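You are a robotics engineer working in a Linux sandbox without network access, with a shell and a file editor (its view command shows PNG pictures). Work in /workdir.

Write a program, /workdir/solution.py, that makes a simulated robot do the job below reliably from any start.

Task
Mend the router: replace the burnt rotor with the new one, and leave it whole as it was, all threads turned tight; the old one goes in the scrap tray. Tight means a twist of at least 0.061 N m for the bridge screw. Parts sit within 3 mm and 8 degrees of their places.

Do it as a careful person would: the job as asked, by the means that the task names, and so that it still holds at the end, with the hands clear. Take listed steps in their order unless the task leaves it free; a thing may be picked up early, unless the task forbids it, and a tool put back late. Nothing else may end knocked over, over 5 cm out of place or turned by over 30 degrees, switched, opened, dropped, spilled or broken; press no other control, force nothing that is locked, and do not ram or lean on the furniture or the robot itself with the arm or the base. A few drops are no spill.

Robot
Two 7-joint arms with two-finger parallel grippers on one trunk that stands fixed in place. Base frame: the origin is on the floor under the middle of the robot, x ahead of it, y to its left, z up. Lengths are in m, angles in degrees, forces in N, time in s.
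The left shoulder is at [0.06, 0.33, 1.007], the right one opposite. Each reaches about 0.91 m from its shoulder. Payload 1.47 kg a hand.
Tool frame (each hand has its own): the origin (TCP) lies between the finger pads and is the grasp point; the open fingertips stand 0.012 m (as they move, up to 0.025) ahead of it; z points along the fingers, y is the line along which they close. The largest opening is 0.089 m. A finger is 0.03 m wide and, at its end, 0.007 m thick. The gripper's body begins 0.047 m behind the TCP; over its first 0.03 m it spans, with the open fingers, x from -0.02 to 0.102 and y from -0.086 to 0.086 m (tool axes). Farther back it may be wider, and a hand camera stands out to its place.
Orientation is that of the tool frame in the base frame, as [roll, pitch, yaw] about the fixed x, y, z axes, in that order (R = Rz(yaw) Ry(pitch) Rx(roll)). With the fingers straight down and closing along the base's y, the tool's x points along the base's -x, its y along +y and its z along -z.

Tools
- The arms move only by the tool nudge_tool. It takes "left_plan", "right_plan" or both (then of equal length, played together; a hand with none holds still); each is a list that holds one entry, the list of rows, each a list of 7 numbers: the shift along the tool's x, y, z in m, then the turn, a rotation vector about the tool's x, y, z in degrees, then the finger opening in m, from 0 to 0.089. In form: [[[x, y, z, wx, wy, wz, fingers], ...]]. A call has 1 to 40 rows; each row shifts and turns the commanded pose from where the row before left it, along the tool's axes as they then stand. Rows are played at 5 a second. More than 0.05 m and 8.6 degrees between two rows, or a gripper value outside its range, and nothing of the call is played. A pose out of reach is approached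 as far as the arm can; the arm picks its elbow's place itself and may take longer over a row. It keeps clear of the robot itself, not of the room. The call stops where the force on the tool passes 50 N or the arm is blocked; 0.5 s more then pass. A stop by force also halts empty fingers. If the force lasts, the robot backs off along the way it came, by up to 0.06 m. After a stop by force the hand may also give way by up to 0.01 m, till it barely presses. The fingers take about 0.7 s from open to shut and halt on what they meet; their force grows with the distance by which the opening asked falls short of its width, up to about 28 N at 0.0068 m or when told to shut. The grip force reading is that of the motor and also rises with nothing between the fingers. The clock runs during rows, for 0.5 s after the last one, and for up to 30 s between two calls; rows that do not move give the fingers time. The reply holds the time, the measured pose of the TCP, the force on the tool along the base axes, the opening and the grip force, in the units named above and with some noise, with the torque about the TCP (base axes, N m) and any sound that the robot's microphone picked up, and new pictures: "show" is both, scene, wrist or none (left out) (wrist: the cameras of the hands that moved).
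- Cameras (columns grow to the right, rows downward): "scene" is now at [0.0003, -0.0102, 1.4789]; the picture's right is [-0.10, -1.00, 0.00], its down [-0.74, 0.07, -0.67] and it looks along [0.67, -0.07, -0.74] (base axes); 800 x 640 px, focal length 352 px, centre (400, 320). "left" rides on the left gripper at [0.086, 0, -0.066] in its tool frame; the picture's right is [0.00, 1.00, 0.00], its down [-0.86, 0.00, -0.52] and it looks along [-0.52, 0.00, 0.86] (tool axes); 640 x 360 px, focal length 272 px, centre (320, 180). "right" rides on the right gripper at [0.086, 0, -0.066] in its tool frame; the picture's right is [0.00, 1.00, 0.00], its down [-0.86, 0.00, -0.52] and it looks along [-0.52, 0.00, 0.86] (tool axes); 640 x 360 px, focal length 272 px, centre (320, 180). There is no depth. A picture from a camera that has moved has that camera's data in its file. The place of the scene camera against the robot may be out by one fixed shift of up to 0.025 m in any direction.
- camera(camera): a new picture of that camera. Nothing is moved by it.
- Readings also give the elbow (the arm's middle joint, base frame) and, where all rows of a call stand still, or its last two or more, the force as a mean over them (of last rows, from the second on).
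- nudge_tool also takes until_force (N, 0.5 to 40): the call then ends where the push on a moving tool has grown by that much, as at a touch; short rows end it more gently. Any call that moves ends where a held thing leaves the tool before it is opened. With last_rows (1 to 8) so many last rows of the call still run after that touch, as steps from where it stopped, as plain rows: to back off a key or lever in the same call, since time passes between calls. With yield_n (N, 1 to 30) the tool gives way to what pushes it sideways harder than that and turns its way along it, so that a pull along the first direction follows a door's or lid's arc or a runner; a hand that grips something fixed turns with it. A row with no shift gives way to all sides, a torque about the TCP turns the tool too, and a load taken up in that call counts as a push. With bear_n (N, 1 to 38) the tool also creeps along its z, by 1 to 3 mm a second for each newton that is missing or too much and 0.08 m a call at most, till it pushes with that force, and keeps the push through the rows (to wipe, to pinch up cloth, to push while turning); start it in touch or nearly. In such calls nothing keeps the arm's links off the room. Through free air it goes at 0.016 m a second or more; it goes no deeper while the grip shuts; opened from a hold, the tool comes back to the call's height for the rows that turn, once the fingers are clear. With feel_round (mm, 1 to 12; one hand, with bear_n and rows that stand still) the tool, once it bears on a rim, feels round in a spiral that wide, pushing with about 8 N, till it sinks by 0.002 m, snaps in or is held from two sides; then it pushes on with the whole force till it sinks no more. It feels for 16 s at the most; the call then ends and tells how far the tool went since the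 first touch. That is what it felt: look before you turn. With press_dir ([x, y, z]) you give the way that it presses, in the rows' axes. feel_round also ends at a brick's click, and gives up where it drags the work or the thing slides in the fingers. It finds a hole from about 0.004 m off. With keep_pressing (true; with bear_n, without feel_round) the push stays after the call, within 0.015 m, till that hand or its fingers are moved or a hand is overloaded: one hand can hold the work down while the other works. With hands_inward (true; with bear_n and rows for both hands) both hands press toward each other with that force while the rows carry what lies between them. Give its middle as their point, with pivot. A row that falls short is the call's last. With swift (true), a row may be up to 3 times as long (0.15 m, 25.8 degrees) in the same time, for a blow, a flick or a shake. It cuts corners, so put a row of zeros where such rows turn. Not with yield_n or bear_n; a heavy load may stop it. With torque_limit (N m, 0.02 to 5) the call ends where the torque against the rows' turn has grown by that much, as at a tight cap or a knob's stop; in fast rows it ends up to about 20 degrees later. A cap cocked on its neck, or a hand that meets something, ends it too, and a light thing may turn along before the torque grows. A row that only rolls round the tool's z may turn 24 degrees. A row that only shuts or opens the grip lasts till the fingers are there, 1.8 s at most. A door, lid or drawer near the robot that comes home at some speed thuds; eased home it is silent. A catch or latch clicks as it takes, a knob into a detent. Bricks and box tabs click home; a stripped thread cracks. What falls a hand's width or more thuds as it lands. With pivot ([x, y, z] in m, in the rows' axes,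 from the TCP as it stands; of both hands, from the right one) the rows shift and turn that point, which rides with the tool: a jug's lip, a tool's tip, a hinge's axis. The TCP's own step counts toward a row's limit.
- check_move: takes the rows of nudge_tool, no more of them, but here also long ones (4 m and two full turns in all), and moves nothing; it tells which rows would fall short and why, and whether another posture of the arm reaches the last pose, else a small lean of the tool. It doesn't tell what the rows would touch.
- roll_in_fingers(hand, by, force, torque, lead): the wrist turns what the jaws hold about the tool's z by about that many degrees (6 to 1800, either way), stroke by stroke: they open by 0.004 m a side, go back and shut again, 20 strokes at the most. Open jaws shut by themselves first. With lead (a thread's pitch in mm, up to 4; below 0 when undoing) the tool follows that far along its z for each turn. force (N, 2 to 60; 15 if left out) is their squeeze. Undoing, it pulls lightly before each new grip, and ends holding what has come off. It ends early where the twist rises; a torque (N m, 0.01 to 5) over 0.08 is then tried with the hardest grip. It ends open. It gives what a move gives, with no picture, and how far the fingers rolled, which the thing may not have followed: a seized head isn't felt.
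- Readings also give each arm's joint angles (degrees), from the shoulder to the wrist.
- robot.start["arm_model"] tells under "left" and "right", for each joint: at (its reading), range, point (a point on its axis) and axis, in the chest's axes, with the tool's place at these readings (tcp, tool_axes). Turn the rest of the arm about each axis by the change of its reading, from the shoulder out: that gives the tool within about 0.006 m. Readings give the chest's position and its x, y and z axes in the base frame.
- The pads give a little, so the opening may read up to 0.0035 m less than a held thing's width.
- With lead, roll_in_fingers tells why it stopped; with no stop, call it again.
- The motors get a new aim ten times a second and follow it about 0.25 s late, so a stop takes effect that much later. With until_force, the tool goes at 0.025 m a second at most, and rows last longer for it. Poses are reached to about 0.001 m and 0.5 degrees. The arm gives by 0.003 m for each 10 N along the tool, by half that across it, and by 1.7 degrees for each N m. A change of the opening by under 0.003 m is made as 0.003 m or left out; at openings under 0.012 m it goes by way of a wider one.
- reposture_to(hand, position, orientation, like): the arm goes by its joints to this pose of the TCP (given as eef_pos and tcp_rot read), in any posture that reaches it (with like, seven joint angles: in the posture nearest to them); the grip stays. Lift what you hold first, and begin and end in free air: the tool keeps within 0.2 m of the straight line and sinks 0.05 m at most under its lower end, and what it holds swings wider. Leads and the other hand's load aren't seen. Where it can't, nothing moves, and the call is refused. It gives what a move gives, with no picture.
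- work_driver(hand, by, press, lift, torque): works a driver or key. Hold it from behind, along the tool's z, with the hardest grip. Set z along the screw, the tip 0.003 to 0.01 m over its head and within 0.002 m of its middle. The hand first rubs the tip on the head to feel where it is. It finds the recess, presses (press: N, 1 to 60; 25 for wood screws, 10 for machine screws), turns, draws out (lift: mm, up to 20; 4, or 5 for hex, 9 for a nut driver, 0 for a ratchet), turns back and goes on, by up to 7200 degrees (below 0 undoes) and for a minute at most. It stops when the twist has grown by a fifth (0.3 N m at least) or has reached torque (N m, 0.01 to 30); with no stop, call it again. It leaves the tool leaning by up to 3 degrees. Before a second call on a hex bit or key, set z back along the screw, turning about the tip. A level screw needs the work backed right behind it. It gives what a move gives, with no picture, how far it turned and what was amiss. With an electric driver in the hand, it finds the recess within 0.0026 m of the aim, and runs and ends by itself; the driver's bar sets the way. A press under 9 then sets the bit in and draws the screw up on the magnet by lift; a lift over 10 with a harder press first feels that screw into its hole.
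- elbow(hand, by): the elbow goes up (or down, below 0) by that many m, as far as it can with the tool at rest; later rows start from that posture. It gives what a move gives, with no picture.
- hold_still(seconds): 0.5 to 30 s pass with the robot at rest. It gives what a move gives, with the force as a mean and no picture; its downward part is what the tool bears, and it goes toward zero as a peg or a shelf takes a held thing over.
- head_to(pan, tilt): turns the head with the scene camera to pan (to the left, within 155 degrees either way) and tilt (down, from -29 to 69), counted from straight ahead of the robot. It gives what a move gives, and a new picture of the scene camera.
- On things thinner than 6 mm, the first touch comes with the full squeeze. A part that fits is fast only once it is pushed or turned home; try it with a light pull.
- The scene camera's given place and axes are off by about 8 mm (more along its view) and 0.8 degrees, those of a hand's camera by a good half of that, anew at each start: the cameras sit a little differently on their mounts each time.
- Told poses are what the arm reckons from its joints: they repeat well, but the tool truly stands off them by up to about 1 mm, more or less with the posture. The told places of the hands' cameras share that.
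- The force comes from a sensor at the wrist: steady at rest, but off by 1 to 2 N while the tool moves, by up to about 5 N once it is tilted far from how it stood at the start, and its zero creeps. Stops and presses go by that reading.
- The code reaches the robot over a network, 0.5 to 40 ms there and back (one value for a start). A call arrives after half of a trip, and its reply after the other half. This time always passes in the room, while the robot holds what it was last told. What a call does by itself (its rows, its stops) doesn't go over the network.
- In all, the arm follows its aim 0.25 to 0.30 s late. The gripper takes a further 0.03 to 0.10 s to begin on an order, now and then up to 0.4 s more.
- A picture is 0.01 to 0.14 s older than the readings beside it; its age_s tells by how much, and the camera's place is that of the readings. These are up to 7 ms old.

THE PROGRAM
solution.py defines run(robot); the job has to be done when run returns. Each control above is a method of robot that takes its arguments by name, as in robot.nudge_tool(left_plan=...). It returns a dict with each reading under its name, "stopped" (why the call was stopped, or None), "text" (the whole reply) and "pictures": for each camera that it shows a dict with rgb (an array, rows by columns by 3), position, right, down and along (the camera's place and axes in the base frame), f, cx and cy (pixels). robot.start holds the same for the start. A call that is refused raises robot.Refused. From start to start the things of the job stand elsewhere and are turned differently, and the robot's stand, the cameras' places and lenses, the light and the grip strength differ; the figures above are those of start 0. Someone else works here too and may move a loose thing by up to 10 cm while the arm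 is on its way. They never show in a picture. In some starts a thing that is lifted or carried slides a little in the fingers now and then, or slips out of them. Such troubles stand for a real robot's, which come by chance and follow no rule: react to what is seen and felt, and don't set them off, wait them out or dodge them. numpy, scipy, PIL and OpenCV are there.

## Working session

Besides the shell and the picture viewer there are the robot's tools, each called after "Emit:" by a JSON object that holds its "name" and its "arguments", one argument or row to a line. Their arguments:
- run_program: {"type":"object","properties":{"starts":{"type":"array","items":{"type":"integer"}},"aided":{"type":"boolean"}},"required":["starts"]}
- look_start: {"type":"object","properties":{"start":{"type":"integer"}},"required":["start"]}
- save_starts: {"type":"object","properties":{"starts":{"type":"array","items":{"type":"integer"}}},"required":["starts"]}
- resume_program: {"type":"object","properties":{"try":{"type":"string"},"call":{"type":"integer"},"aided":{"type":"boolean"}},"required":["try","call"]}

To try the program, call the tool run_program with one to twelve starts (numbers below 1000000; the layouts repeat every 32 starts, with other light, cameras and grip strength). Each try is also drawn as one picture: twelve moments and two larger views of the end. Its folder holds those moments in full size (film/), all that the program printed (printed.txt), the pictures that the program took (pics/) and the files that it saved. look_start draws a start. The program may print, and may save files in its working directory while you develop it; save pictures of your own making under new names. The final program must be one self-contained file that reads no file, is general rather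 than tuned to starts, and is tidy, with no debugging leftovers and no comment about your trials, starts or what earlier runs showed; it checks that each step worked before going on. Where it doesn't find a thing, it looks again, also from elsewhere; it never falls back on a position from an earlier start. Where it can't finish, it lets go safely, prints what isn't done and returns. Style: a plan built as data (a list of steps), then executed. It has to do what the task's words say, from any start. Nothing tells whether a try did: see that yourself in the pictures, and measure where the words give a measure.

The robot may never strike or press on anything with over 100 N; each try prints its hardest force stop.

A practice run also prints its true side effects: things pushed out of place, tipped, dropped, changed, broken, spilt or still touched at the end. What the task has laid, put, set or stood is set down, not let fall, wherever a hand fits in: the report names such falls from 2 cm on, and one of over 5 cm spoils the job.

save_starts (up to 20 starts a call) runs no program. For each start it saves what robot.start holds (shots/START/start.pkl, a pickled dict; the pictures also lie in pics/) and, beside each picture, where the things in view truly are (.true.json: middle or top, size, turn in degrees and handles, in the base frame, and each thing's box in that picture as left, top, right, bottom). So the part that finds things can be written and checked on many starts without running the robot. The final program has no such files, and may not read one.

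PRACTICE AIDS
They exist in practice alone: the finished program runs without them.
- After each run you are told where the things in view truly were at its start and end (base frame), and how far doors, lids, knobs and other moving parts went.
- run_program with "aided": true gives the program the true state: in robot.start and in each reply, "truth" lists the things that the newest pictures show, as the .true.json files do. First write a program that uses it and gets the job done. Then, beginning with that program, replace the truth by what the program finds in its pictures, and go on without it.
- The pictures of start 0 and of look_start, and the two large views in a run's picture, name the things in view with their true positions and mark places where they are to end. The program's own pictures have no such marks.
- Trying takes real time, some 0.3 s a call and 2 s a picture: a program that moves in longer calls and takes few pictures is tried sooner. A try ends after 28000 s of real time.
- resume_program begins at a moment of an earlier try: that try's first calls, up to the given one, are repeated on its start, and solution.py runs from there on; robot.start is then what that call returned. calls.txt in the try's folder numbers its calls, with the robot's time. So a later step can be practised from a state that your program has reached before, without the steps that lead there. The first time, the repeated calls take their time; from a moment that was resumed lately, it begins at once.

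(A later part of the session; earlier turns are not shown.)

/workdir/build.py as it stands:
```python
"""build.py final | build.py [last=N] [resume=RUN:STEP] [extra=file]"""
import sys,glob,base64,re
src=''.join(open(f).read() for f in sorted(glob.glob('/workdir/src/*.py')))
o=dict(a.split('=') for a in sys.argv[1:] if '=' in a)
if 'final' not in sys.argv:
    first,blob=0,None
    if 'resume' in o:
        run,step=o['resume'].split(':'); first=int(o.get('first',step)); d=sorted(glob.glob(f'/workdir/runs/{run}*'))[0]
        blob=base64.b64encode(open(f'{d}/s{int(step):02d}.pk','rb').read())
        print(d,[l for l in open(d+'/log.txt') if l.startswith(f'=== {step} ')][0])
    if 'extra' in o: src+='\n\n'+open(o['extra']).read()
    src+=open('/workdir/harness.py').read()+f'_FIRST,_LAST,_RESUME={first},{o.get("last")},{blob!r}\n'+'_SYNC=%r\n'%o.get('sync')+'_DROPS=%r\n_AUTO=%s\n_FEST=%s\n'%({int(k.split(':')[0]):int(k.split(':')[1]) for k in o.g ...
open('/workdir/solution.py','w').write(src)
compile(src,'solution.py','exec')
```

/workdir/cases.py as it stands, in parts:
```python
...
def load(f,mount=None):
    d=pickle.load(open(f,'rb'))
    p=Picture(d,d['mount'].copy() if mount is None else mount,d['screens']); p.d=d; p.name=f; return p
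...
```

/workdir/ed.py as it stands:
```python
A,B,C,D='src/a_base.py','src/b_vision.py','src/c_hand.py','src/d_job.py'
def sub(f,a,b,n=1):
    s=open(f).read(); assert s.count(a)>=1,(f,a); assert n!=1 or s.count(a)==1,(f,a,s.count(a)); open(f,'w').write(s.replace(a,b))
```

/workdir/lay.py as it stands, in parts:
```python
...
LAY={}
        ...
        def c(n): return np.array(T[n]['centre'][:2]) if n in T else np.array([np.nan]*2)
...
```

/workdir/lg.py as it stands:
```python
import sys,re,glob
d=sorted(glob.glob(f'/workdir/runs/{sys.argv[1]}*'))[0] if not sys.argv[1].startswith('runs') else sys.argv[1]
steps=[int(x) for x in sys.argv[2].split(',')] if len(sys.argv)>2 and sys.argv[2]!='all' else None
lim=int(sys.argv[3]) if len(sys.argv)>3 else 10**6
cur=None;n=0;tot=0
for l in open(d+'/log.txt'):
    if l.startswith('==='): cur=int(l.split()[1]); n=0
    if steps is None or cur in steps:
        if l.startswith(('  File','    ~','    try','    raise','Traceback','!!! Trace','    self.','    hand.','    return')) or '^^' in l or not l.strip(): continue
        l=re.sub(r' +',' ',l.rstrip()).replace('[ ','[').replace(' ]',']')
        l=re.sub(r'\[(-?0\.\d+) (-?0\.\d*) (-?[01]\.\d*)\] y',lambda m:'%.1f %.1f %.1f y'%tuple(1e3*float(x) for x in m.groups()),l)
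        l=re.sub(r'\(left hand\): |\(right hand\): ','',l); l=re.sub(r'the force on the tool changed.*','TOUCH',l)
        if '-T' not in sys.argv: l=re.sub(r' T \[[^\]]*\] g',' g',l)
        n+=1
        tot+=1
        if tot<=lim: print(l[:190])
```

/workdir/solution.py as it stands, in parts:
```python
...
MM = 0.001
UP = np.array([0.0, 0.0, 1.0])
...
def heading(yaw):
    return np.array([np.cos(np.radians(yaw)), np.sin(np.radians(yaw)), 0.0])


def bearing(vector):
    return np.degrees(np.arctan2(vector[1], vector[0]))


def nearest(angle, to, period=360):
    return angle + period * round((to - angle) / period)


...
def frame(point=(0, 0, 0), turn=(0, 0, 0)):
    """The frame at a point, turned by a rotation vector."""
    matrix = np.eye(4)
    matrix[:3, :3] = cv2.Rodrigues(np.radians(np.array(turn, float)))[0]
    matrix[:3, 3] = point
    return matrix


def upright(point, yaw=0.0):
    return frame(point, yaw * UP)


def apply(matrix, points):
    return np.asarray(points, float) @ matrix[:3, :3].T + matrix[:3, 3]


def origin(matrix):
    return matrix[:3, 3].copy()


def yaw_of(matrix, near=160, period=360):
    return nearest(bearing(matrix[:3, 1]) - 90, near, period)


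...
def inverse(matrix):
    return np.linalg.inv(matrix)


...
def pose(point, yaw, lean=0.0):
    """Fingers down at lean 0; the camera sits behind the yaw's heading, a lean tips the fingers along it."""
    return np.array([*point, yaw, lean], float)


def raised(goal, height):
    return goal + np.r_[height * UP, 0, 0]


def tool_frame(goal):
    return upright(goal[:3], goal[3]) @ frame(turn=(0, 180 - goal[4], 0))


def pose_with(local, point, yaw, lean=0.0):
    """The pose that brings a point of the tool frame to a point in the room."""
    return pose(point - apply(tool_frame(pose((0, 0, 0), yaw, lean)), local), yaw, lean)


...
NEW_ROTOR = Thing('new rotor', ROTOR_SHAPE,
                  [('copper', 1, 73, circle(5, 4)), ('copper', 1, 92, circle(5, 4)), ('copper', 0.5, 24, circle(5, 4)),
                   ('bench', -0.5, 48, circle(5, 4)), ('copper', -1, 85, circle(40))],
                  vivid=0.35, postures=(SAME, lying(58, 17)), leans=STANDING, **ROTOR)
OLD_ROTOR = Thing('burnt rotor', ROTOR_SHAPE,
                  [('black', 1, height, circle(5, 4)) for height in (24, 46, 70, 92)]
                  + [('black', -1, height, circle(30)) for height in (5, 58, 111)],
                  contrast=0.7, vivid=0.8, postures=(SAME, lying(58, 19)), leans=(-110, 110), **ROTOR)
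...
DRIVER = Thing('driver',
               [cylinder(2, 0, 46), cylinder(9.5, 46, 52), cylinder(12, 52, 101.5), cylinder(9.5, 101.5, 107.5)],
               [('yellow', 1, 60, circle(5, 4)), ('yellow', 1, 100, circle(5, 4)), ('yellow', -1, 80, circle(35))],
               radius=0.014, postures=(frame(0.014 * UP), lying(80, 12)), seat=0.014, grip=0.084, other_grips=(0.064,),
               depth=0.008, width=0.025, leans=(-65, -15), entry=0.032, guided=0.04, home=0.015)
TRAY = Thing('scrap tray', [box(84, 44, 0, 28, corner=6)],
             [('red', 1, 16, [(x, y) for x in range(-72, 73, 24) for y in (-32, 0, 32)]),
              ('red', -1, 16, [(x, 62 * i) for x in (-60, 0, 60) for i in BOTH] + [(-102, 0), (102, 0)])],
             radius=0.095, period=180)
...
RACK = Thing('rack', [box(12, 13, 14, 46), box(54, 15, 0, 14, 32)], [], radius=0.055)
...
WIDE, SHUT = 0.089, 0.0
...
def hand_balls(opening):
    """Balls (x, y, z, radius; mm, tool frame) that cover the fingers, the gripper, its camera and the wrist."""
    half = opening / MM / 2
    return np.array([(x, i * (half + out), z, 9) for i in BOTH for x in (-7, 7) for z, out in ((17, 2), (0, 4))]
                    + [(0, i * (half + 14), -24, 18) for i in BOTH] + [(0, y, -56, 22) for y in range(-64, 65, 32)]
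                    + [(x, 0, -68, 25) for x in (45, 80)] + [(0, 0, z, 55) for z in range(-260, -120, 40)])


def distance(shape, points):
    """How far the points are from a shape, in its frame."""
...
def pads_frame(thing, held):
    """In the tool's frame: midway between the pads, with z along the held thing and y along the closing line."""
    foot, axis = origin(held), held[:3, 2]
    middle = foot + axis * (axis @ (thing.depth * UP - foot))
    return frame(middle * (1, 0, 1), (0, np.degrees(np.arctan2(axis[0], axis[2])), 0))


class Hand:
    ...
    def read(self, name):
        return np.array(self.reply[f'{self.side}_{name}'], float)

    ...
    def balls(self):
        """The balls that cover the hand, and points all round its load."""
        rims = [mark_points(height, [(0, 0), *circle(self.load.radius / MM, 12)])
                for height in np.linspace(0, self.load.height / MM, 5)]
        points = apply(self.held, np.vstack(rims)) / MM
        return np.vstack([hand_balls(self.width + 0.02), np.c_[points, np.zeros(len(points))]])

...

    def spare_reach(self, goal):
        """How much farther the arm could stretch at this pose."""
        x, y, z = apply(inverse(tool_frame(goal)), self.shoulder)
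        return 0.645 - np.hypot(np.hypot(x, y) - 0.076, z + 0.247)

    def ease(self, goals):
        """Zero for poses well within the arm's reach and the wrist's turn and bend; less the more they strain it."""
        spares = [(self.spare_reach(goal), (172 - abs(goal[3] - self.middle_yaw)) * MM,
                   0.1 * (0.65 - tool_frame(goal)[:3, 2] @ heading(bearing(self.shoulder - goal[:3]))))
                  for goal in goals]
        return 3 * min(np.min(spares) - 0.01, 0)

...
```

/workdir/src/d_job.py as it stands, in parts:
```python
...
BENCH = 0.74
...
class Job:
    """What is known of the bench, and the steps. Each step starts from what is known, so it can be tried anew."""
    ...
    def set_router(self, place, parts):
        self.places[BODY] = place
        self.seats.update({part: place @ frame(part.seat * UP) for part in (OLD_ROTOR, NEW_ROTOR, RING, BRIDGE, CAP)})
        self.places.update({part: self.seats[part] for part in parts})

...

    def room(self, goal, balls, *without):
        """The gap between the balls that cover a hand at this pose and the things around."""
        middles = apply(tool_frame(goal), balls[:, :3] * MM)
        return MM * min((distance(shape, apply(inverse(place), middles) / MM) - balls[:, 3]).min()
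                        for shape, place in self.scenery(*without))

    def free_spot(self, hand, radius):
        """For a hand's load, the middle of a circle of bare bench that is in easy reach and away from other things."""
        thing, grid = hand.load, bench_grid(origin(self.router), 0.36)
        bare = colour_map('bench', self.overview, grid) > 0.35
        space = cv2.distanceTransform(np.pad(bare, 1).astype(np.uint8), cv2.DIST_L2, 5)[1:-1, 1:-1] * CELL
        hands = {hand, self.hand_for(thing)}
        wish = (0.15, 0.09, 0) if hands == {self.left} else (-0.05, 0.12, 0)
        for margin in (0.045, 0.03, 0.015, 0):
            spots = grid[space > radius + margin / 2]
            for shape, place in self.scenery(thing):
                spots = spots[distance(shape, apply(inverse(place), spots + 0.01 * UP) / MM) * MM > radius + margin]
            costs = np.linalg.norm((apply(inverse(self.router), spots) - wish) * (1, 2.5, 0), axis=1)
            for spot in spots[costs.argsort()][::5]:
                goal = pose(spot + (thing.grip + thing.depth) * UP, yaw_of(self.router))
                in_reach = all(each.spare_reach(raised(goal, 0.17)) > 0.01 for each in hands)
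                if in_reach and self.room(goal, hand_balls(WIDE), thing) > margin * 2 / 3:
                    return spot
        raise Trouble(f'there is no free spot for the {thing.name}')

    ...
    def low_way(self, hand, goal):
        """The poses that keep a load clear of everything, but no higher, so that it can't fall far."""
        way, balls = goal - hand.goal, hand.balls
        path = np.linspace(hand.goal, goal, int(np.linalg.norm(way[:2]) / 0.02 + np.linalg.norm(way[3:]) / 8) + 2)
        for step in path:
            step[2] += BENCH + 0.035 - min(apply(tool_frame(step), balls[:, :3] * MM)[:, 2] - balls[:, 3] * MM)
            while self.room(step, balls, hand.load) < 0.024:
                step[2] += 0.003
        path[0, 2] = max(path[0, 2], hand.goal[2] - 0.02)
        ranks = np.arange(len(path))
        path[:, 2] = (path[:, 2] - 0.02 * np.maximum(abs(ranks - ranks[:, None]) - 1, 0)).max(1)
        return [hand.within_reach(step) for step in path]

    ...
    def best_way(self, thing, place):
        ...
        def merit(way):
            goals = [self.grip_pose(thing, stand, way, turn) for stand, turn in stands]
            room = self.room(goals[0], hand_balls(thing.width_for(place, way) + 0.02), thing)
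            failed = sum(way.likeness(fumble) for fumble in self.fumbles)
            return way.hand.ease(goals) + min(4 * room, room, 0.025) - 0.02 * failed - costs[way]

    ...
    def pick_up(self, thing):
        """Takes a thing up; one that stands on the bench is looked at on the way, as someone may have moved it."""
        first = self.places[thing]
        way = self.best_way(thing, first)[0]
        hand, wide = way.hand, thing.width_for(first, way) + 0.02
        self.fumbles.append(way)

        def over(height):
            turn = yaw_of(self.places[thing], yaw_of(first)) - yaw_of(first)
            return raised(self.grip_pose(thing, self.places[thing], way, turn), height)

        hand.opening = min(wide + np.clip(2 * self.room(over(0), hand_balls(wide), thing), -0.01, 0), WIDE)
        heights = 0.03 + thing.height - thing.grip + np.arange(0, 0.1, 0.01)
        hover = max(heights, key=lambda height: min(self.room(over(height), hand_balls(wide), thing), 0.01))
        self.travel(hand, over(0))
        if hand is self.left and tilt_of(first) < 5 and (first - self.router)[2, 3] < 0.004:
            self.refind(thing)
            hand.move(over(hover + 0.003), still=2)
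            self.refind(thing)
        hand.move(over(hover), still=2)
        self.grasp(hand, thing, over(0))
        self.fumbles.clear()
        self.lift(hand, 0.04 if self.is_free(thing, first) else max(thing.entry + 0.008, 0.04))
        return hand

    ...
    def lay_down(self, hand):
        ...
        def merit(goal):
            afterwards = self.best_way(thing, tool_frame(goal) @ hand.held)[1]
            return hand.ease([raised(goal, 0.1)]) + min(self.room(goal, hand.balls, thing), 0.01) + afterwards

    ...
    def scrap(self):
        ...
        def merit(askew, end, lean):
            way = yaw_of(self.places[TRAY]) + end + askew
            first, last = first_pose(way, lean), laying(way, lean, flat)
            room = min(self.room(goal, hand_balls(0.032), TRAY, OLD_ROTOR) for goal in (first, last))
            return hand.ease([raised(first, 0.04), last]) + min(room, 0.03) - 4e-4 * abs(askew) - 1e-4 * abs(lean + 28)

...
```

```bash
cd /workdir && python lg.py 053_start107 9 60 | cut -c1-150
```

```text
=== 9 put the new rotor in (call 137, t 447)
 138 451.8 travel.move l n18 555.7 -51.9 950.9 y99 l0 e [0.1 0.3 0.9] F [-0.2 0.5 0.1] g 0.0432 J[34 32 6 76 -3 73 -42]
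 picture p09_020.pkl
 find new rotor None 0.3s
!!! Trouble('the new rotor has gone')
 140 454.8 back_off.feel l n10 556.1 -52.3 990.3 y99 l0 e [0.5 -0.1 0.3] F [-0.3 0.6 0.] g 0.0432
 141 459.5 gather.move l n21 380.6 150.1 1080.1 y0 l0 e [0.6 0.1 0.1] F [-0.2 0.3 0.2] g 0.0432 J[28 -21 0 120 0 82 -151]
 142 460.6 reposture l [0.3796 0.1498 1.0798] J [49 -23 -16 120 -6 82 -145] E [0.03 0.39 1.3]
=== 9 put the new rotor in (call 142, t 461)
 143 463.8 look_round.move l n13 477.5 -65.6 954.3 y10 l25 e [0.7 0.5 -0.4] F [-0.8 0.3 -0.1] g 0.0432 J[54 13 -4 108 -28 50 -104]
 picture p09_021.pkl
 145 467.8 look_round.move l n17 556.0 -51.1 953.5 y100 l0 e [0.4 1.1 -1.2] F [-0.4 0.3 0.] g 0.0432 J[46 33 -12 75 7 73 -46]
 picture p09_022.pkl
 147 471.1 look_round.move l n14 556.1 -51.6 953.9 y190 l0 e [0.5 0.6 -0.9] F [-0.3 0.4 0.] g 0.0432 J[56 35 -27 74 16 75 39]
 picture p09_023.pkl
 149 474.9 look_round.move l n16 544.0 17.7 954.4 y280 l20 e [0.6 1. -0.3] F [-0.2 1.1 0.] g 0.0432 J[65 16 -41 107 34 53 108]
 picture p09_024.pkl
 find new rotor None 3.0s
 find new rotor ('[507.12 38.55 756.75 | 89.64 -9.49 -9.49]', 'support 0.44') 11.3s
 evidence 0.44 [495. -20. 757.] tilt 90
 evidence 0.43 [495. -20. 757.] tilt 90
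 evidence 0.43 [495. -20. 757.] tilt 90
 LOCATED new rotor d 2 tilt 90 true (0.494, -0.021, 0.758, -12.0, 90)
 151 505.6 travel.move l n29 486.0 -61.4 949.5 y78 l30 e [0.5 1.3 -0.5] F [-0.2 -0.5 -0.1] g 0.0432 J[61 41 -14 64 -14 94 -52]
 152 507.3 pick_up.move l n6 485.4 -61.7 829.0 y78 l30 e [-0.1 1. -0.5] F [-0.1 -0.3 0.1] g 0.0432
 153 511.9 grasp.feel l n20 485.9 -61.6 771.0 y78 l30 e [0.4 1.1 -0.5] F [-0.3 -0.5 0.] g 0.0432
 154 513.6 grasp.fingers l n4 485.6 -61.8 771.1 y78 l30 e [0.1 0.9 -0.4] F [-1. -1.4 0.] g 0.0224
 T new rotor [(0.494, -0.02, 0.757, -12.0, 90)]
 picture p09_025.pkl
 GRASP new rotor [-81.60 0.00 63.88 | -90.80 90.80 -52.32] mount [0.31 -0.86 1.82 | -0.00 0.00 0.00]
 156 517.0 lift.feel l n14 485.2 -62.0 810.4 y78 l30 e [-0.3 0.7 -1.1] F [-0.1 -0.3 -3.8] g 0.0224
 T new rotor [(0.494, -0.02, 0.796, -12.0, 90)]
 picture p09_026.pkl
 support look_in_hand 0.47
 support look_in_hand 0.38
 HELD new rotor change [0.00 -0.08 1.73 | -3.70 -0.00 0.00] TAKEN
 158 524.6 travel.move l n27 646.9 8.9 980.0 y99 l-56 e [0.4 1.2 -0.9] F [-0.6 2.1 -3.3] g 0.0224 J[12 25 5 97 67 52 -106]
 T new rotor [(0.649, -0.003, 0.936, -24.0, 3)]
 picture p09_027.pkl
 support look_in_hand 0.60
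 support look_in_hand 0.59
 HELD new rotor change [0.00 0.03 -2.13 | 1.07 0.00 -0.00]
 160 527.6 insert.move l n5 646.6 8.1 939.9 y99 l-56 e [0.1 0.4 -0.7] F [-0.6 1.9 -3.4] g 0.0224
 T new rotor [(0.648, -0.003, 0.896, -24.0, 3)]
 161 530.1 insert.feel l n40 646.4 7.6 933.0 y99 l-56 e [-0.1 -0.1 86.4] F [-0.6 1.8 -3.5] g 0.0224 10 TOUCH
 T new rotor [(0.648, -0.004, 0.889, -24.0, 3)]
 picture p09_028.pkl
 support look_in_hand 0.57
 support look_in_hand 0.57
 HELD new rotor change [0.00 0.03 -2.11 | 1.15 0.00 -0.00]
 MISSED [0.05 -0.05 81.42]
 163 531.5 insert.move l n3 646.5 7.4 936.1 y99 l-56 e [-0.1 0.5 0.1] F [-0.6 2. -3.7] g 0.0224
 T new rotor [(0.648, -0.004, 0.892, -24.0, 3)]
 164 534.5 insert.feel l n40 647.0 7.1 927.2 y99 l-56 e [0.4 0.2 80.6] F [-0.8 1.9 -3.] g 0.0224 12 TOUCH
 T new rotor [(0.649, -0.004, 0.883, -24.0, 3)]
 picture p09_029.pkl
 support look_in_hand 0.58
 support look_in_hand 0.55
 HELD new rotor change [0.00 0.02 -0.26 | 0.75 0.00 -0.00]
 MISSED [-0.36 -0.56 75.59]
```

```bash
cd /workdir && grep -n "T new rotor\|^===" runs/053_start107/log.txt | head -24 | cut -c1-120; python lg.py 053_start107 8 40 | cut -c1-170
```

```text
1:        T new rotor [(0.555, -0.053, 0.8, 173.0, 0)]
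5:=== 0 find the router and the things round it (call 0, t 0)
25:=== 1 set the cap aside (call 15, t 26)
49:=== 2 find the first screw (call 28, t 63)
69:=== 3 undo the first screw (call 47, t 99)
84:=== 4 find the second screw (call 61, t 208)
103:=== 5 undo the second screw (call 79, t 243)
118:=== 6 set the bridge aside (call 93, t 352)
152:=== 7 set the brush ring aside (call 106, t 377)
176:=== 8 lay the burnt rotor in the scrap tray (call 119, t 403)
205:        T new rotor [(0.593, -0.056, 0.789, 172.0, 38)]
209:        T new rotor [(0.502, -0.023, 0.758, -12.0, 90)]
212:        T new rotor [(0.494, -0.021, 0.758, -12.0, 90)]
215:=== 9 put the new rotor in (call 137, t 447)
223:=== 9 put the new rotor in (call 142, t 461)
242:        T new rotor [(0.494, -0.02, 0.757, -12.0, 90)]
246:        T new rotor [(0.494, -0.02, 0.796, -12.0, 90)]
252:        T new rotor [(0.649, -0.003, 0.936, -24.0, 3)]
258:        T new rotor [(0.648, -0.003, 0.896, -24.0, 3)]
260:        T new rotor [(0.648, -0.004, 0.889, -24.0, 3)]
267:        T new rotor [(0.648, -0.004, 0.892, -24.0, 3)]
269:        T new rotor [(0.649, -0.004, 0.883, -24.0, 3)]
276:        T new rotor [(0.648, -0.004, 0.885, -24.0, 3)]
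278:        T new rotor [(0.648, -0.003, 0.883, -24.0, 3)]
=== 8 lay the burnt rotor in the scrap tray (call 119, t 403)
 120 405.6 travel.move l n12 648.3 -6.0 949.7 y99 l0 e [-0.3 -0.2 -0.3] F [-0.2 0.6 0.3] g 0.0428 J[30 48 -2 50 1 82 -52]
 121 406.7 pick_up.move l n3 648.7 -5.1 915.6 y99 l0 e [0.1 0.7 -0.2] F [-0.2 0.6 0.5] g 0.0428
 122 411.2 grasp.feel l n20 648.6 -5.4 857.0 y99 l0 e [-0. 0.4 -0.8] F [-0.3 0.5 0.2] g 0.0428
 123 413.0 grasp.fingers l n4 648.7 -5.6 858.0 y99 l0 e [0.1 0.2 0.2] F [0.2 0.3 0.3] g 0.0228
 T burnt rotor [(0.648, -0.006, 0.81, -81.0, 1)]
 picture p08_016.pkl
 GRASP burnt rotor [0.04 0.00 108.25 | 0.00 179.90 0.00] mount [0.61 -1.42 -0.32 | -0.00 0.00 0.00]
 125 414.7 lift.feel l n28 648.5 -5.4 865.2 y99 l0 e [-0.1 0.4 -74.6] F [0. 0.5 -3.8] g 0.0228 6 TOUCH
 T burnt rotor [(0.648, -0.006, 0.817, -81.0, 1)]
 MISSED [0. 0. 0.]
 126 415.8 lift.move l n3 648.6 -5.8 861.1 y99 l0 e [-0.2 1. -0.1] F [-0.2 1.5 -3.1] g 0.0228
 T burnt rotor [(0.648, -0.006, 0.813, -81.0, 1)]
 127 421.8 lift.feel l n27 649.2 -6.8 940.9 y99 l0 e [0.4 0. 1.1] F [-0.3 0.5 -3.5] g 0.0228
 T burnt rotor [(0.649, -0.007, 0.893, -81.0, 0)]
 picture p08_017.pkl
 support look_in_hand 0.45
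 support look_in_hand 0.46
 HELD burnt rotor change [-0.00 -0.00 -0.39 | 0.00 0.41 -0.00]
 129 427.7 travel.move l n24 540.2 -306.8 893.2 y96 l-28 e [-0.3 -0.1 1.4] F [-0.2 1.6 -3.1] g 0.0228 J[46 60 9 47 10 50 -40]
 T burnt rotor [(0.543, -0.327, 0.848, -85.0, 24)]
 picture p08_018.pkl
 131 430.5 travel.move l n11 620.4 -297.3 873.6 y96 l-56 e [0.4 0.4 0.5] F [-0.5 2.2 -3.6] g 0.0228 J[29 68 31 53 30 26 -75]
 T burnt rotor [(0.624, -0.333, 0.84, -87.0, 43)]
 132 431.6 scrap.move l n2 619.5 -297.6 844.9 y96 l-56 e [-0.5 0.1 0.6] F [-0.6 2.2 -3.4] g 0.0228
 T burnt rotor [(0.623, -0.333, 0.811, -87.0, 42)]
 133 435.6 scrap.feel l n34 620.7 -297.8 823.3 y96 l-56 e [0.7 -0.1 29.] F [-0.3 1.6 -2.5] g 0.0228 17 TOUCH
 T burnt rotor [(0.624, -0.334, 0.79, -87.0, 43)]
 134 443.4 attempt.scrap l n36 619.2 -282.6 774.5 y96 l-56 e [0.8 0.9 0.5] F [-0.9 2.6 0.3] g 0.0228
 T new rotor [(0.593, -0.056, 0.789, 172.0, 38)]
 T burnt rotor [(0.624, -0.327, 0.762, -169.0, 89)]
 T scrap tray [(0.622, -0.333, 0.754, -90.0, 0)]
 135 444.9 let_go.fingers l n4 618.8 -283.7 774.8 y96 l-56 e [0.4 -0.2 0.8] F [-0.5 2.1 -0.1] g 0.0304
 T new rotor [(0.502, -0.023, 0.758, -12.0, 90)]
 T burnt rotor [(0.623, -0.327, 0.761, -175.0, 90)]
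 136 446.6 scrap.move l n6 618.7 -283.6 854.1 y96 l-56 e [0.3 -0.1 0.1] F [-0.8 2.1 0.] g 0.0304
 T new rotor [(0.494, -0.021, 0.758, -12.0, 90)]
 picture p08_019.pkl
 find burnt rotor ('[630.63 -386.70 759.80 | 8.52 -123.17 -123.17]', 'support 0.30') 1.0s
```

```bash
cd /workdir && ls shots | head -3; python - <<'EOF'
import pickle,numpy as np,glob
from scipy.spatial.transform import Rotation as R
np.set_printoptions(precision=3,suppress=True,linewidth=160)
s=pickle.load(open(sorted(glob.glob('shots/*/start.pkl'))[0],'rb'))
m=s['arm_model']['left']
print(m.keys() if isinstance(m,dict) else m)
for k,v in m.items(): print(k,v)
EOF
```

```text
0
1
10
dict_keys(['at', 'range', 'point', 'axis', 'slides', 'tcp', 'tool_axes'])
at [52.89, -17.85, -14.64, 117.26, -4.51, 80.09, -140.3]
range [[-175.0, 175.0], [-116.0, 118.0], [-175.0, 175.0], [-3.0, 181.0], [-175.0, 175.0], [-95.0, 178.0], [-175.0, 175.0]]
point [[0.06, 0.33, 0.0], [0.06, 0.33, 0.0], [0.0058, 0.4016, 0.2789], [0.0456, 0.3711, 0.2945], [0.3193, 0.1517, 0.3115], [0.3193, 0.1517, 0.3115], [0.3777, 0.1032, 0.2145]]
axis [[0.0, 0.0, -1.0], [0.7975, 0.6033, 0.0], [0.1849, -0.2444, -0.9519], [0.6265, 0.7756, -0.0775], [-0.7578, 0.6293, 0.1724], [0.6389, 0.7693, 0.0], [0.0003, -0.0002, 1.0]]
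slides [False, False, False, False, False, False, False]
tcp [0.3776, 0.1032, 0.0647]
tool_axes [[-1.0, 0.0001, 0.0003], [0.0001, 1.0, 0.0002], [-0.0003, 0.0002, -1.0]]
```

```bash
cd /workdir && python - <<'EOF'
from PIL import Image
import glob
fs=sorted(glob.glob('runs/053_start107/film/*'))
print(fs)
ims=[Image.open(f).convert('RGB') for f in fs]
out=Image.new('RGB',(3*560,2*440))
for k,i in enumerate([0,1,4,5,6,7]):
    im=ims[i].crop((60,40,480,370)).resize((560,440),Image.LANCZOS); out.paste(im,((k%3)*560,(k//3)*440))
out.save('v/a.jpg',quality=90)
EOF
```

```text
['runs/053_start107/film/00_0s.png', 'runs/053_start107/film/01_51s.png', 'runs/053_start107/film/02_80s.png', 'runs/053_start107/film/03_122s.png', 'runs/053_start107/film/04_183s.png', 'runs/053_start107/film/05_230s.png', 'runs/053_start107/film/06_347s.png', 'runs/053_start107/film/07_436s.png', 'runs/053_start107/film/08_628s.png', 'runs/053_start107/film/09_883s.png', 'runs/053_start107/film/10_984s.png', 'runs/053_start107/film/11_1139s.png']
```

View /workdir/v/a.jpg

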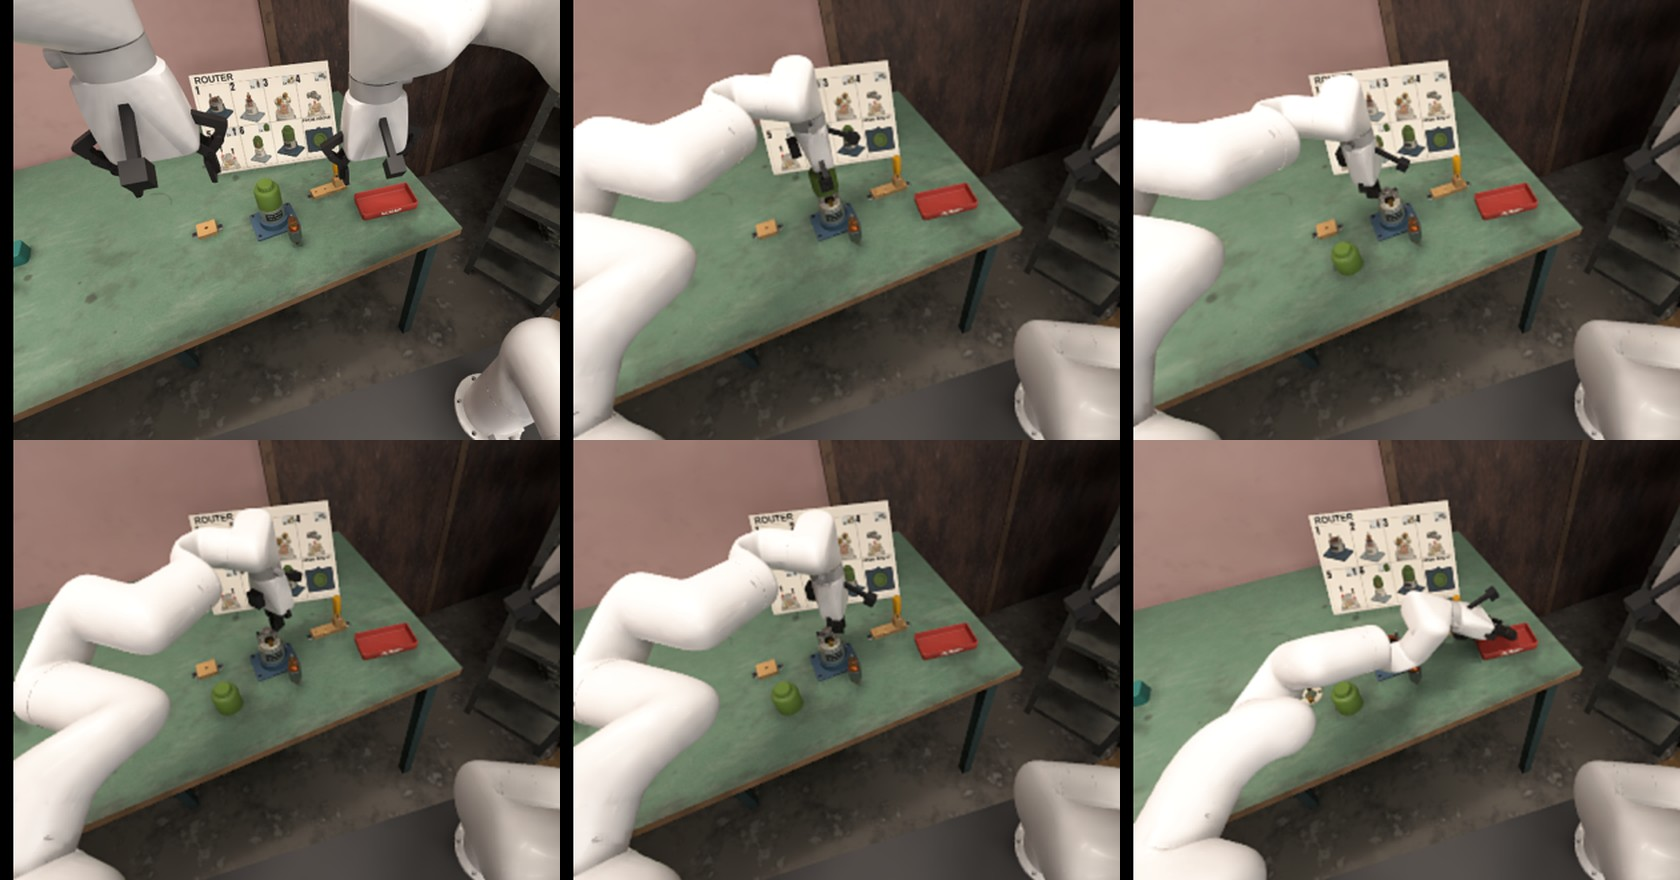

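```bash
cd /workdir && ls; ls shots | wc -l; ls shots/11 shots/11/pics; python - <<'EOF'
import json
d=json.load(open('/workdir/shots/11/pics/000_scene.true.json'))
for t in d if isinstance(d,list) else d.get('things',d): print(t)
EOF
```

```text
build.py
cal.py
cases.py
core.py
d1.py
d2.py
dv.py
dv2.py
dv3.py
e1.py
ed.py
ev.py
ev2.py
ev3.py
harness.py
lay.py
lg.py
lib.py
m12L.npy
m14L.npy
m17L.npy
m2L.npy
m7L.npy
m8R.npy
m9L.npy
mk.sh
mkcases.py
mont.py
old
ov.py
pics
pm.py
reg.py
runs
shots
sl.py
slips.py
solution.py
src
start0
t.py
t1.py
t2.py
t3.py
t4.py
t5.py
tw.py
v
vis.py
x1.py
x12L.npy
x14L.npy
x17L.npy
x2.py
x2L.npy
x3.py
x4.py
x5.py
x6.py
x7.py
x7L.npy
x8.py
x8R.npy
x9L.npy
32
shots/11:
pics
start.pkl

shots/11/pics:
000_left.json
000_left.png
000_left.true.json
000_right.json
000_right.png
000_right.true.json
000_scene.json
000_scene.png
000_scene.true.json
{'name': 'new rotor', 'centre': [0.555, -0.053, 0.8], 'size': [0.035, 0.035, 0.12], 'yaw': 173.0, 'tilt': 0, 'foot_top_z': [0.74, 0.86], 'box': [349, 319, 363, 349]}
{'name': 'router cap', 'centre': [0.649, -0.006, 0.856], 'size': [0.066, 0.066, 0.076], 'yaw': -81.0, 'tilt': 0, 'foot_top_z': [0.818, 0.894], 'box': [318, 285, 345, 318]}
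{'name': 'scrap tray inside', 'top': [0.622, -0.332, 0.744], 'size': [0.16, 0.08], 'yaw': -90.0}
```

```bash
cd /workdir && cat lay.py | head -40; cat reg.py | head -40
```

```text
import json,glob,pickle,numpy as np
LAY={}
for s in range(32):
    T={}
    for f in glob.glob(f'/workdir/shots/{s}/pics/*.true.json'):
        for t in json.load(open(f))['things']: T[t['name']]=t
    d=pickle.load(open(f'/workdir/shots/{s}/start.pkl','rb'))
    LAY[s]=(T,d)
if __name__=='__main__':
    SL=np.array([.06,.33]);SR=np.array([.06,-.33])
    for s,(T,d) in LAY.items():
        def c(n): return np.array(T[n]['centre'][:2]) if n in T else np.array([np.nan]*2)
        r,n,t,v=c('router cap'),c('new rotor'),c('scrap tray'),c('hex screwdriver')
        f=lambda a:'(%.3f,%6.3f)'%tuple(a)
        print('%2d'%s,'R',f(r),'L%.3f R%.3f'%(np.linalg.norm(r-SL),np.linalg.norm(r-SR)),'N',f(n-r),'L%.3f'%np.linalg.norm(n-SL),'T',f(t-r),'%4d'%T.get('scrap tray',{}).get('yaw',999),'L%.3f'%np.linalg.norm(t-SL),'D',f(v-r),'LH',np.round(d['left_eef_pos'],2),d['left_joint angles'][6],'RH',np.round(d['right_eef_pos'],2),d['right_joint angles'][6])
import cases,sys
from cases import *
from multiprocessing import Pool
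def tr(P,n):
    for p in P:
        for t in p.d['truth'] or []:
            if t['name']==n and 'centre' in t: return np.array(t['centre'])
def one(run):
    out=[]; t0=time.time()
    if not os.path.exists(f'runs/{run}/s01.pk'): return run,out
    st=state(run,1); m=st['_hands']['left']['mount']; R=st['places'][BODY]
    P=[load(f,m.copy()) for f in sorted(glob.glob(f'runs/{run}/p00_*'))]
    r=find(ROUTER,[load(p.name) for p in P[:2]],(0.62,0.05,BENCH),0.25); out.append(('router',None if r is None else np.linalg.norm((origin(r)-origin(R))[:2])*1e3/3))
    for p in P: p.screens.append((ROUTER.shape,R))
    for th,n in((NEW_ROTOR,'new rotor'),(TRAY,'scrap tray'),(DRIVER,'hex screwdriver')):
        r=find(th,P,origin(R),0.36,th.postures[:1]); t=tr(P,n)
        if t is not None: out.append((n[:3],None if r is None else np.linalg.norm((th.middle(r)-t)[:2])*1e3))
    L=open(f'runs/{run}/log.txt').read().split('\n')
    for i,l in enumerate(L):
        if 'picture p08' in l and 'find burnt' in L[i+1] and any('scrap.move' in x for x in L[i-4:i]):
            p=load(f'runs/{run}/'+l.split()[-1]); t=tr([p],'burnt rotor'); c=tr([p],'scrap tray')
            if t is None or c is None: continue
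            r=find(OLD_ROTOR,[p],c*LEVEL+origin(R)*UP,0.045,OLD_ROTOR.postures[1:]); out.append(('scrapped',None if r is None else np.linalg.norm((OLD_ROTOR.middle(r)-t)[:2])*1e3/3))
    return run,out,time.time()-t0
if __name__=='__main__':
    runs=[r.split('/')[1] for r in sorted(glob.glob('runs/0*')) if int(r[5:8]) in map(int,sys.argv[1].split(','))]
    with Pool(2) as p: R=p.map(one,runs,1)
    for run,out,*t in R:
        bad=[(n,d and round(d,1)) for n,d in out if d is None or d>2.5]
        if bad: print(run,bad)
    print(len(R),sum(len(r[1]) for r in R),np.mean([r[2] for r in R if len(r)>2]))
```

```bash
cd /workdir && cat > /tmp/e2.py <<'EOF'
from ed import *
sub(C,'''    def spare_reach(self, goal):
        """How much farther the arm could stretch at this pose."""
        x, y, z = apply(inverse(tool_frame(goal)), self.shoulder)
        return 0.645 - np.hypot(np.hypot(x, y) - 0.076, z + 0.247)
''','''    def wrist(self, goal):
        """Where the wrist bends at this pose: behind the tool, and off its axis toward the shoulder."""
        tool = tool_frame(goal)
        return apply(tool, 0.076 * heading(bearing((self.shoulder - goal[:3]) @ tool[:3, :3])) - 0.247 * UP)

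    def spare_reach(self, goal):
        """How much farther the arm could stretch at this pose."""
        return 0.645 - np.linalg.norm(self.wrist(goal) - self.shoulder)
''')
sub(D,'''    def room(self, goal, balls, *without):
        """The gap between the balls that cover a hand at this pose and the things around."""
        middles = apply(tool_frame(goal), balls[:, :3] * MM)
        return MM * min((distance(shape, apply(inverse(place), middles) / MM) - balls[:, 3]).min()
''','''    def room(self, hand, goal, balls, *without):
        """The gap between the things around and the forearm and balls of a hand at this pose."""
        forearm = np.linspace(hand.wrist(goal), hand.shoulder, 16)[:4]
        middles, radii = np.vstack([apply(tool_frame(goal), balls[:, :3] * MM), forearm]), np.r_[balls[:, 3], [60] * 4]
        return MM * min((distance(shape, apply(inverse(place), middles) / MM) - radii).min()
''')
s=open(D).read()
s=s.replace("self.room(goal, hand_balls(WIDE)","self.room(hand, goal, hand_balls(WIDE)").replace("self.room(step, balls","self.room(hand, step, balls").replace("self.room(goals[0], ","self.room(way.hand, goals[0], ").replace("self.room(over(","self.room(hand, over(").replace("self.room(goal, hand.balls","self.room(hand, goal, hand.balls").replace("self.room(goal, hand_balls(0.032)","self.room(hand, goal, hand_balls(0.032)")
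open(D,'w').write(s)
EOF
PYTHONPATH=. python /tmp/e2.py; grep -n "self.room(" src/d_job.py | cut -c1-150; python build.py final; cat > y1.py <<'EOF'
from lay import LAY
from solution import *
import solution as S
class FR:
    Refused=Exception
    def __init__(s,d): s.start=d
def mk(s):
    T,d=LAY[s]; j=Job(FR(d)); c=lambda n:np.array([*T[n]['centre'][:2],BENCH])
    R=upright(c('router cap'),99); j.set_router(R,(OLD_ROTOR,))
    j.places[NEW_ROTOR]=upright(c('new rotor'),0)
    t=T['scrap tray inside']; j.places[TRAY]=upright([*t['top'][:2],BENCH],t['yaw'])
    rack=c('router cap')+(0.083,-0.21,0)
    j.places[DRIVER]=j.seats[DRIVER]=upright(rack+0.014*UP,bearing(origin(R)-j.right.shoulder)-180); j.places[RACK]=upright(rack,99)
    return j
if __name__=='__main__':
  for s in range(32):
    try: j=mk(s)
    except KeyError as e: print(s,'no',e); continue
    self=j; hand=j.left; hand.load=OLD_ROTOR; hand.held=frame((0,0,0.108),(0,180,0)); hand.width=0.0228; del j.places[OLD_ROTOR]
    flat=np.radians(80); side=1
    pads = origin(pads_frame(OLD_ROTOR, hand.held)); length = np.linalg.norm(origin(hand.held) - pads)
    def laying(way, lean, tilt, foot=0.055):
        point = origin(self.places[TRAY]) + (foot - length * np.sin(tilt)) * heading(way)
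        yaw = nearest(way + 90 + 90 * side, hand.middle_yaw)
        return pose_with(pads, point + (0.008 + length * np.cos(tilt)) * UP, yaw, lean)
    def first_pose(way, lean):
        tilt = np.clip(side * (hand.upright_lean - lean), 28, 75)
        return laying(way, hand.upright_lean - side * tilt, np.radians(tilt))
    def parts(askew,end,lean):
        way = yaw_of(self.places[TRAY]) + end + askew
        first, last = first_pose(way, lean), laying(way, lean, flat)
        room = min(self.room(hand,goal, hand_balls(0.032), TRAY, OLD_ROTOR) for goal in (first, last))
        return hand.ease([raised(first, 0.04), last]),room,min(hand.spare_reach(raised(first,0.04)),hand.spare_reach(last))
    def merit(askew,end,lean):
        e,room,_=parts(askew,end,lean); return e+min(room,0.03)-4e-4*abs(askew)-1e-4*abs(lean+28)
    b=max(product(range(-18,19,6),(0,180),range(-56,1,14)),key=lambda w:merit(*w))
    print(s,b,np.round(np.array(parts(*b))*1e3))
EOF
python y1.py
```

```text
108:                if in_reach and self.room(hand, goal, hand_balls(WIDE), thing) > margin * 2 / 3:
127:            while self.room(hand, step, balls, hand.load) < 0.024:
326:            room = self.room(way.hand, goals[0], hand_balls(thing.width_for(place, way) + 0.02), thing)
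355:        hand.opening = min(wide + np.clip(2 * self.room(hand, over(0), hand_balls(wide), thing), -0.01, 0), WIDE)
357:        hover = max(heights, key=lambda height: min(self.room(hand, over(height), hand_balls(wide), thing), 0.01))
466:            return hand.ease([raised(goal, 0.1)]) + min(self.room(hand, goal, hand.balls, thing), 0.01) + afterwards
552:            room = min(self.room(hand, goal, hand_balls(0.032), TRAY, OLD_ROTOR) for goal in (first, last))
0 (0, 0, -28) [  0. 109.  17.]
1 (0, 0, -14) [  0.  48. 152.]
2 (0, 0, -28) [ 0. 87. 52.]
3 (0, 0, -28) [  0. 125.  94.]
4 (0, 0, -28) [ 0. 81. 90.]
5 (0, 0, -28) [ 0. 37. 99.]
6 (0, 0, -28) [  0.  93. 107.]
7 (0, 0, -28) [  0.  28. 147.]
8 (0, 0, -28) [  0.  54. 125.]
9 (0, 0, -28) [ 0. 89. 12.]
10 (0, 0, -28) [  0.  78. 170.]
11 (18, 0, -42) [-21.  35.   3.]
12 (0, 0, -28) [ 0. 83. 58.]
13 (6, 0, -28) [ 0. 60. 18.]
14 (0, 0, -28) [  0.  61. 237.]
15 (0, 0, -28) [  0.  94. 202.]
16 (0, 0, -28) [  0.  90. 101.]
17 (6, 0, -42) [ 0. 50. 23.]
18 (0, 0, -28) [  0. 120.  36.]
19 (0, 0, -28) [ 0. 60. 14.]
20 (0, 0, -28) [ 0. 63. 67.]
21 (0, 0, -28) [ 0. 58. 65.]
22 (0, 0, -28) [ 0. 38. 95.]
23 (0, 0, -28) [ 0. 65. 61.]
24 (0, 0, -28) [  0.  97. 154.]
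25 (0, 0, -28) [ 0. 35. 44.]
26 (0, 0, -28) [  0.  75. 229.]
27 (0, 0, -28) [  0.  78. 181.]
28 (0, 0, -28) [ 0. 55. 51.]
29 (0, 0, -28) [ 0. 67. 94.]
30 (0, 0, -28) [  0. 115.  80.]
31 (0, 0, -28) [  0.  49. 189.]
```

```bash
cd /workdir && python - <<'EOF'
from PIL import Image
ns=[520,546,570,596,620,646,671,700]
out=Image.new('RGB',(4*420,2*330))
for k,n in enumerate(ns):
    im=Image.open(f'runs/052_start107/pics/{n}_left.png').convert('RGB')
    out.paste(im.crop((140,40,500,323)).resize((420,330),Image.LANCZOS),((k%4)*420,(k//4)*330))
out.save('v/a.jpg',quality=90)
EOF
sed -n 403,482p runs/052_start107/calls.txt | awk '{printf "%s@%s%s ",$1,$2,($4=="nudge_tool"?"":substr($4,1,3))}' | fold -w 200
```

```text
403@1253.8rep 404@1256.0rep 405@1258.2rep 406@1264.8 407@1266.1 408@1270.2 409@1272.0 410@1275.3 411@1280.6 412@1282.1 413@1290.6 414@1292.5 415@1293.5 416@1295.6 417@1304.2 418@1306.2 419@1307.2 420@
1308.7 421@1310.8 422@1311.8 423@1313.5 424@1315.3 425@1317.0 426@1318.7 427@1319.7 428@1321.4 429@1323.7 430@1325.3 431@1333.8 432@1335.8 433@1336.8 434@1338.9 435@1347.5 436@1349.4 437@1350.3 438@13
51.9 439@1354.5 440@1355.4 441@1357.1 442@1358.9 443@1360.6 444@1362.3 445@1364.1 446@1365.8 447@1367.5 448@1369.3 449@1370.2 450@1372.0 451@1374.7 452@1376.0 453@1377.6 454@1380.1 455@1386.7 456@1387
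.5rep 457@1388.7 458@1389.4rep 459@1391.5rep 460@1393.8rep 461@1397.8 462@1397.8cam 463@1401.8 464@1401.8cam 465@1405.1 466@1405.2cam 467@1409.1 468@1409.1cam 469@1430.7 470@1432.6 471@1433.7rep 472@1
435.8rep 473@1438.0rep 474@1446.5 475@1447.5 476@1449.2 477@1451.7 478@1454.2 479@1462.7 480@1464.5 481@1465.4rep 482@1466.5 
```

View /workdir/v/a.jpg

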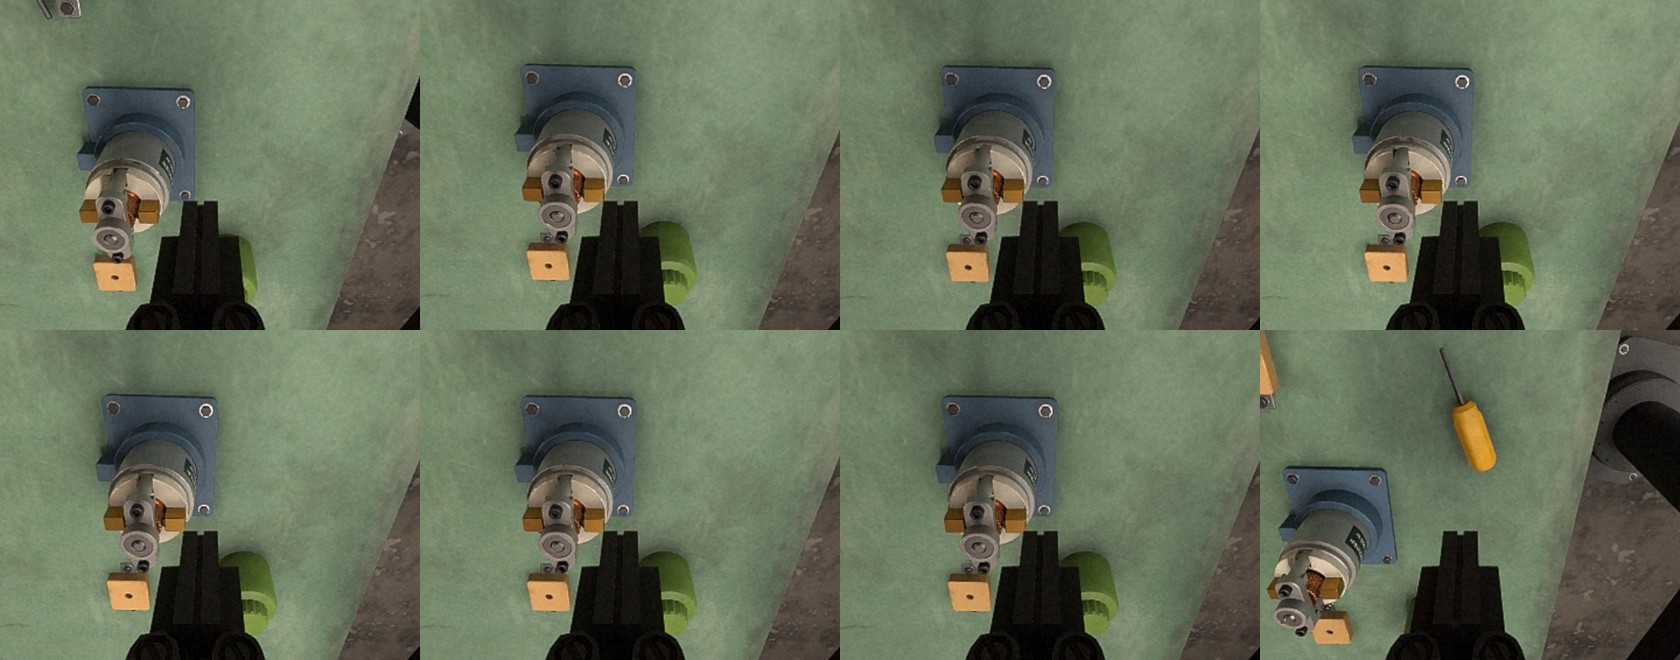

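```bash
cd /workdir && python - <<'EOF'
from PIL import Image
ns=[518,522,524,544,550,574,600,650,675]
out=Image.new('RGB',(3*560,3*315))
for k,n in enumerate(ns):
    im=Image.open(f'runs/052_start107/pics/{n}_left.png').convert('RGB')
    out.paste(im.resize((560,315),Image.LANCZOS),((k%3)*560,(k//3)*315))
out.save('v/a.jpg',quality=90)
EOF
```

```text
(no output)
```

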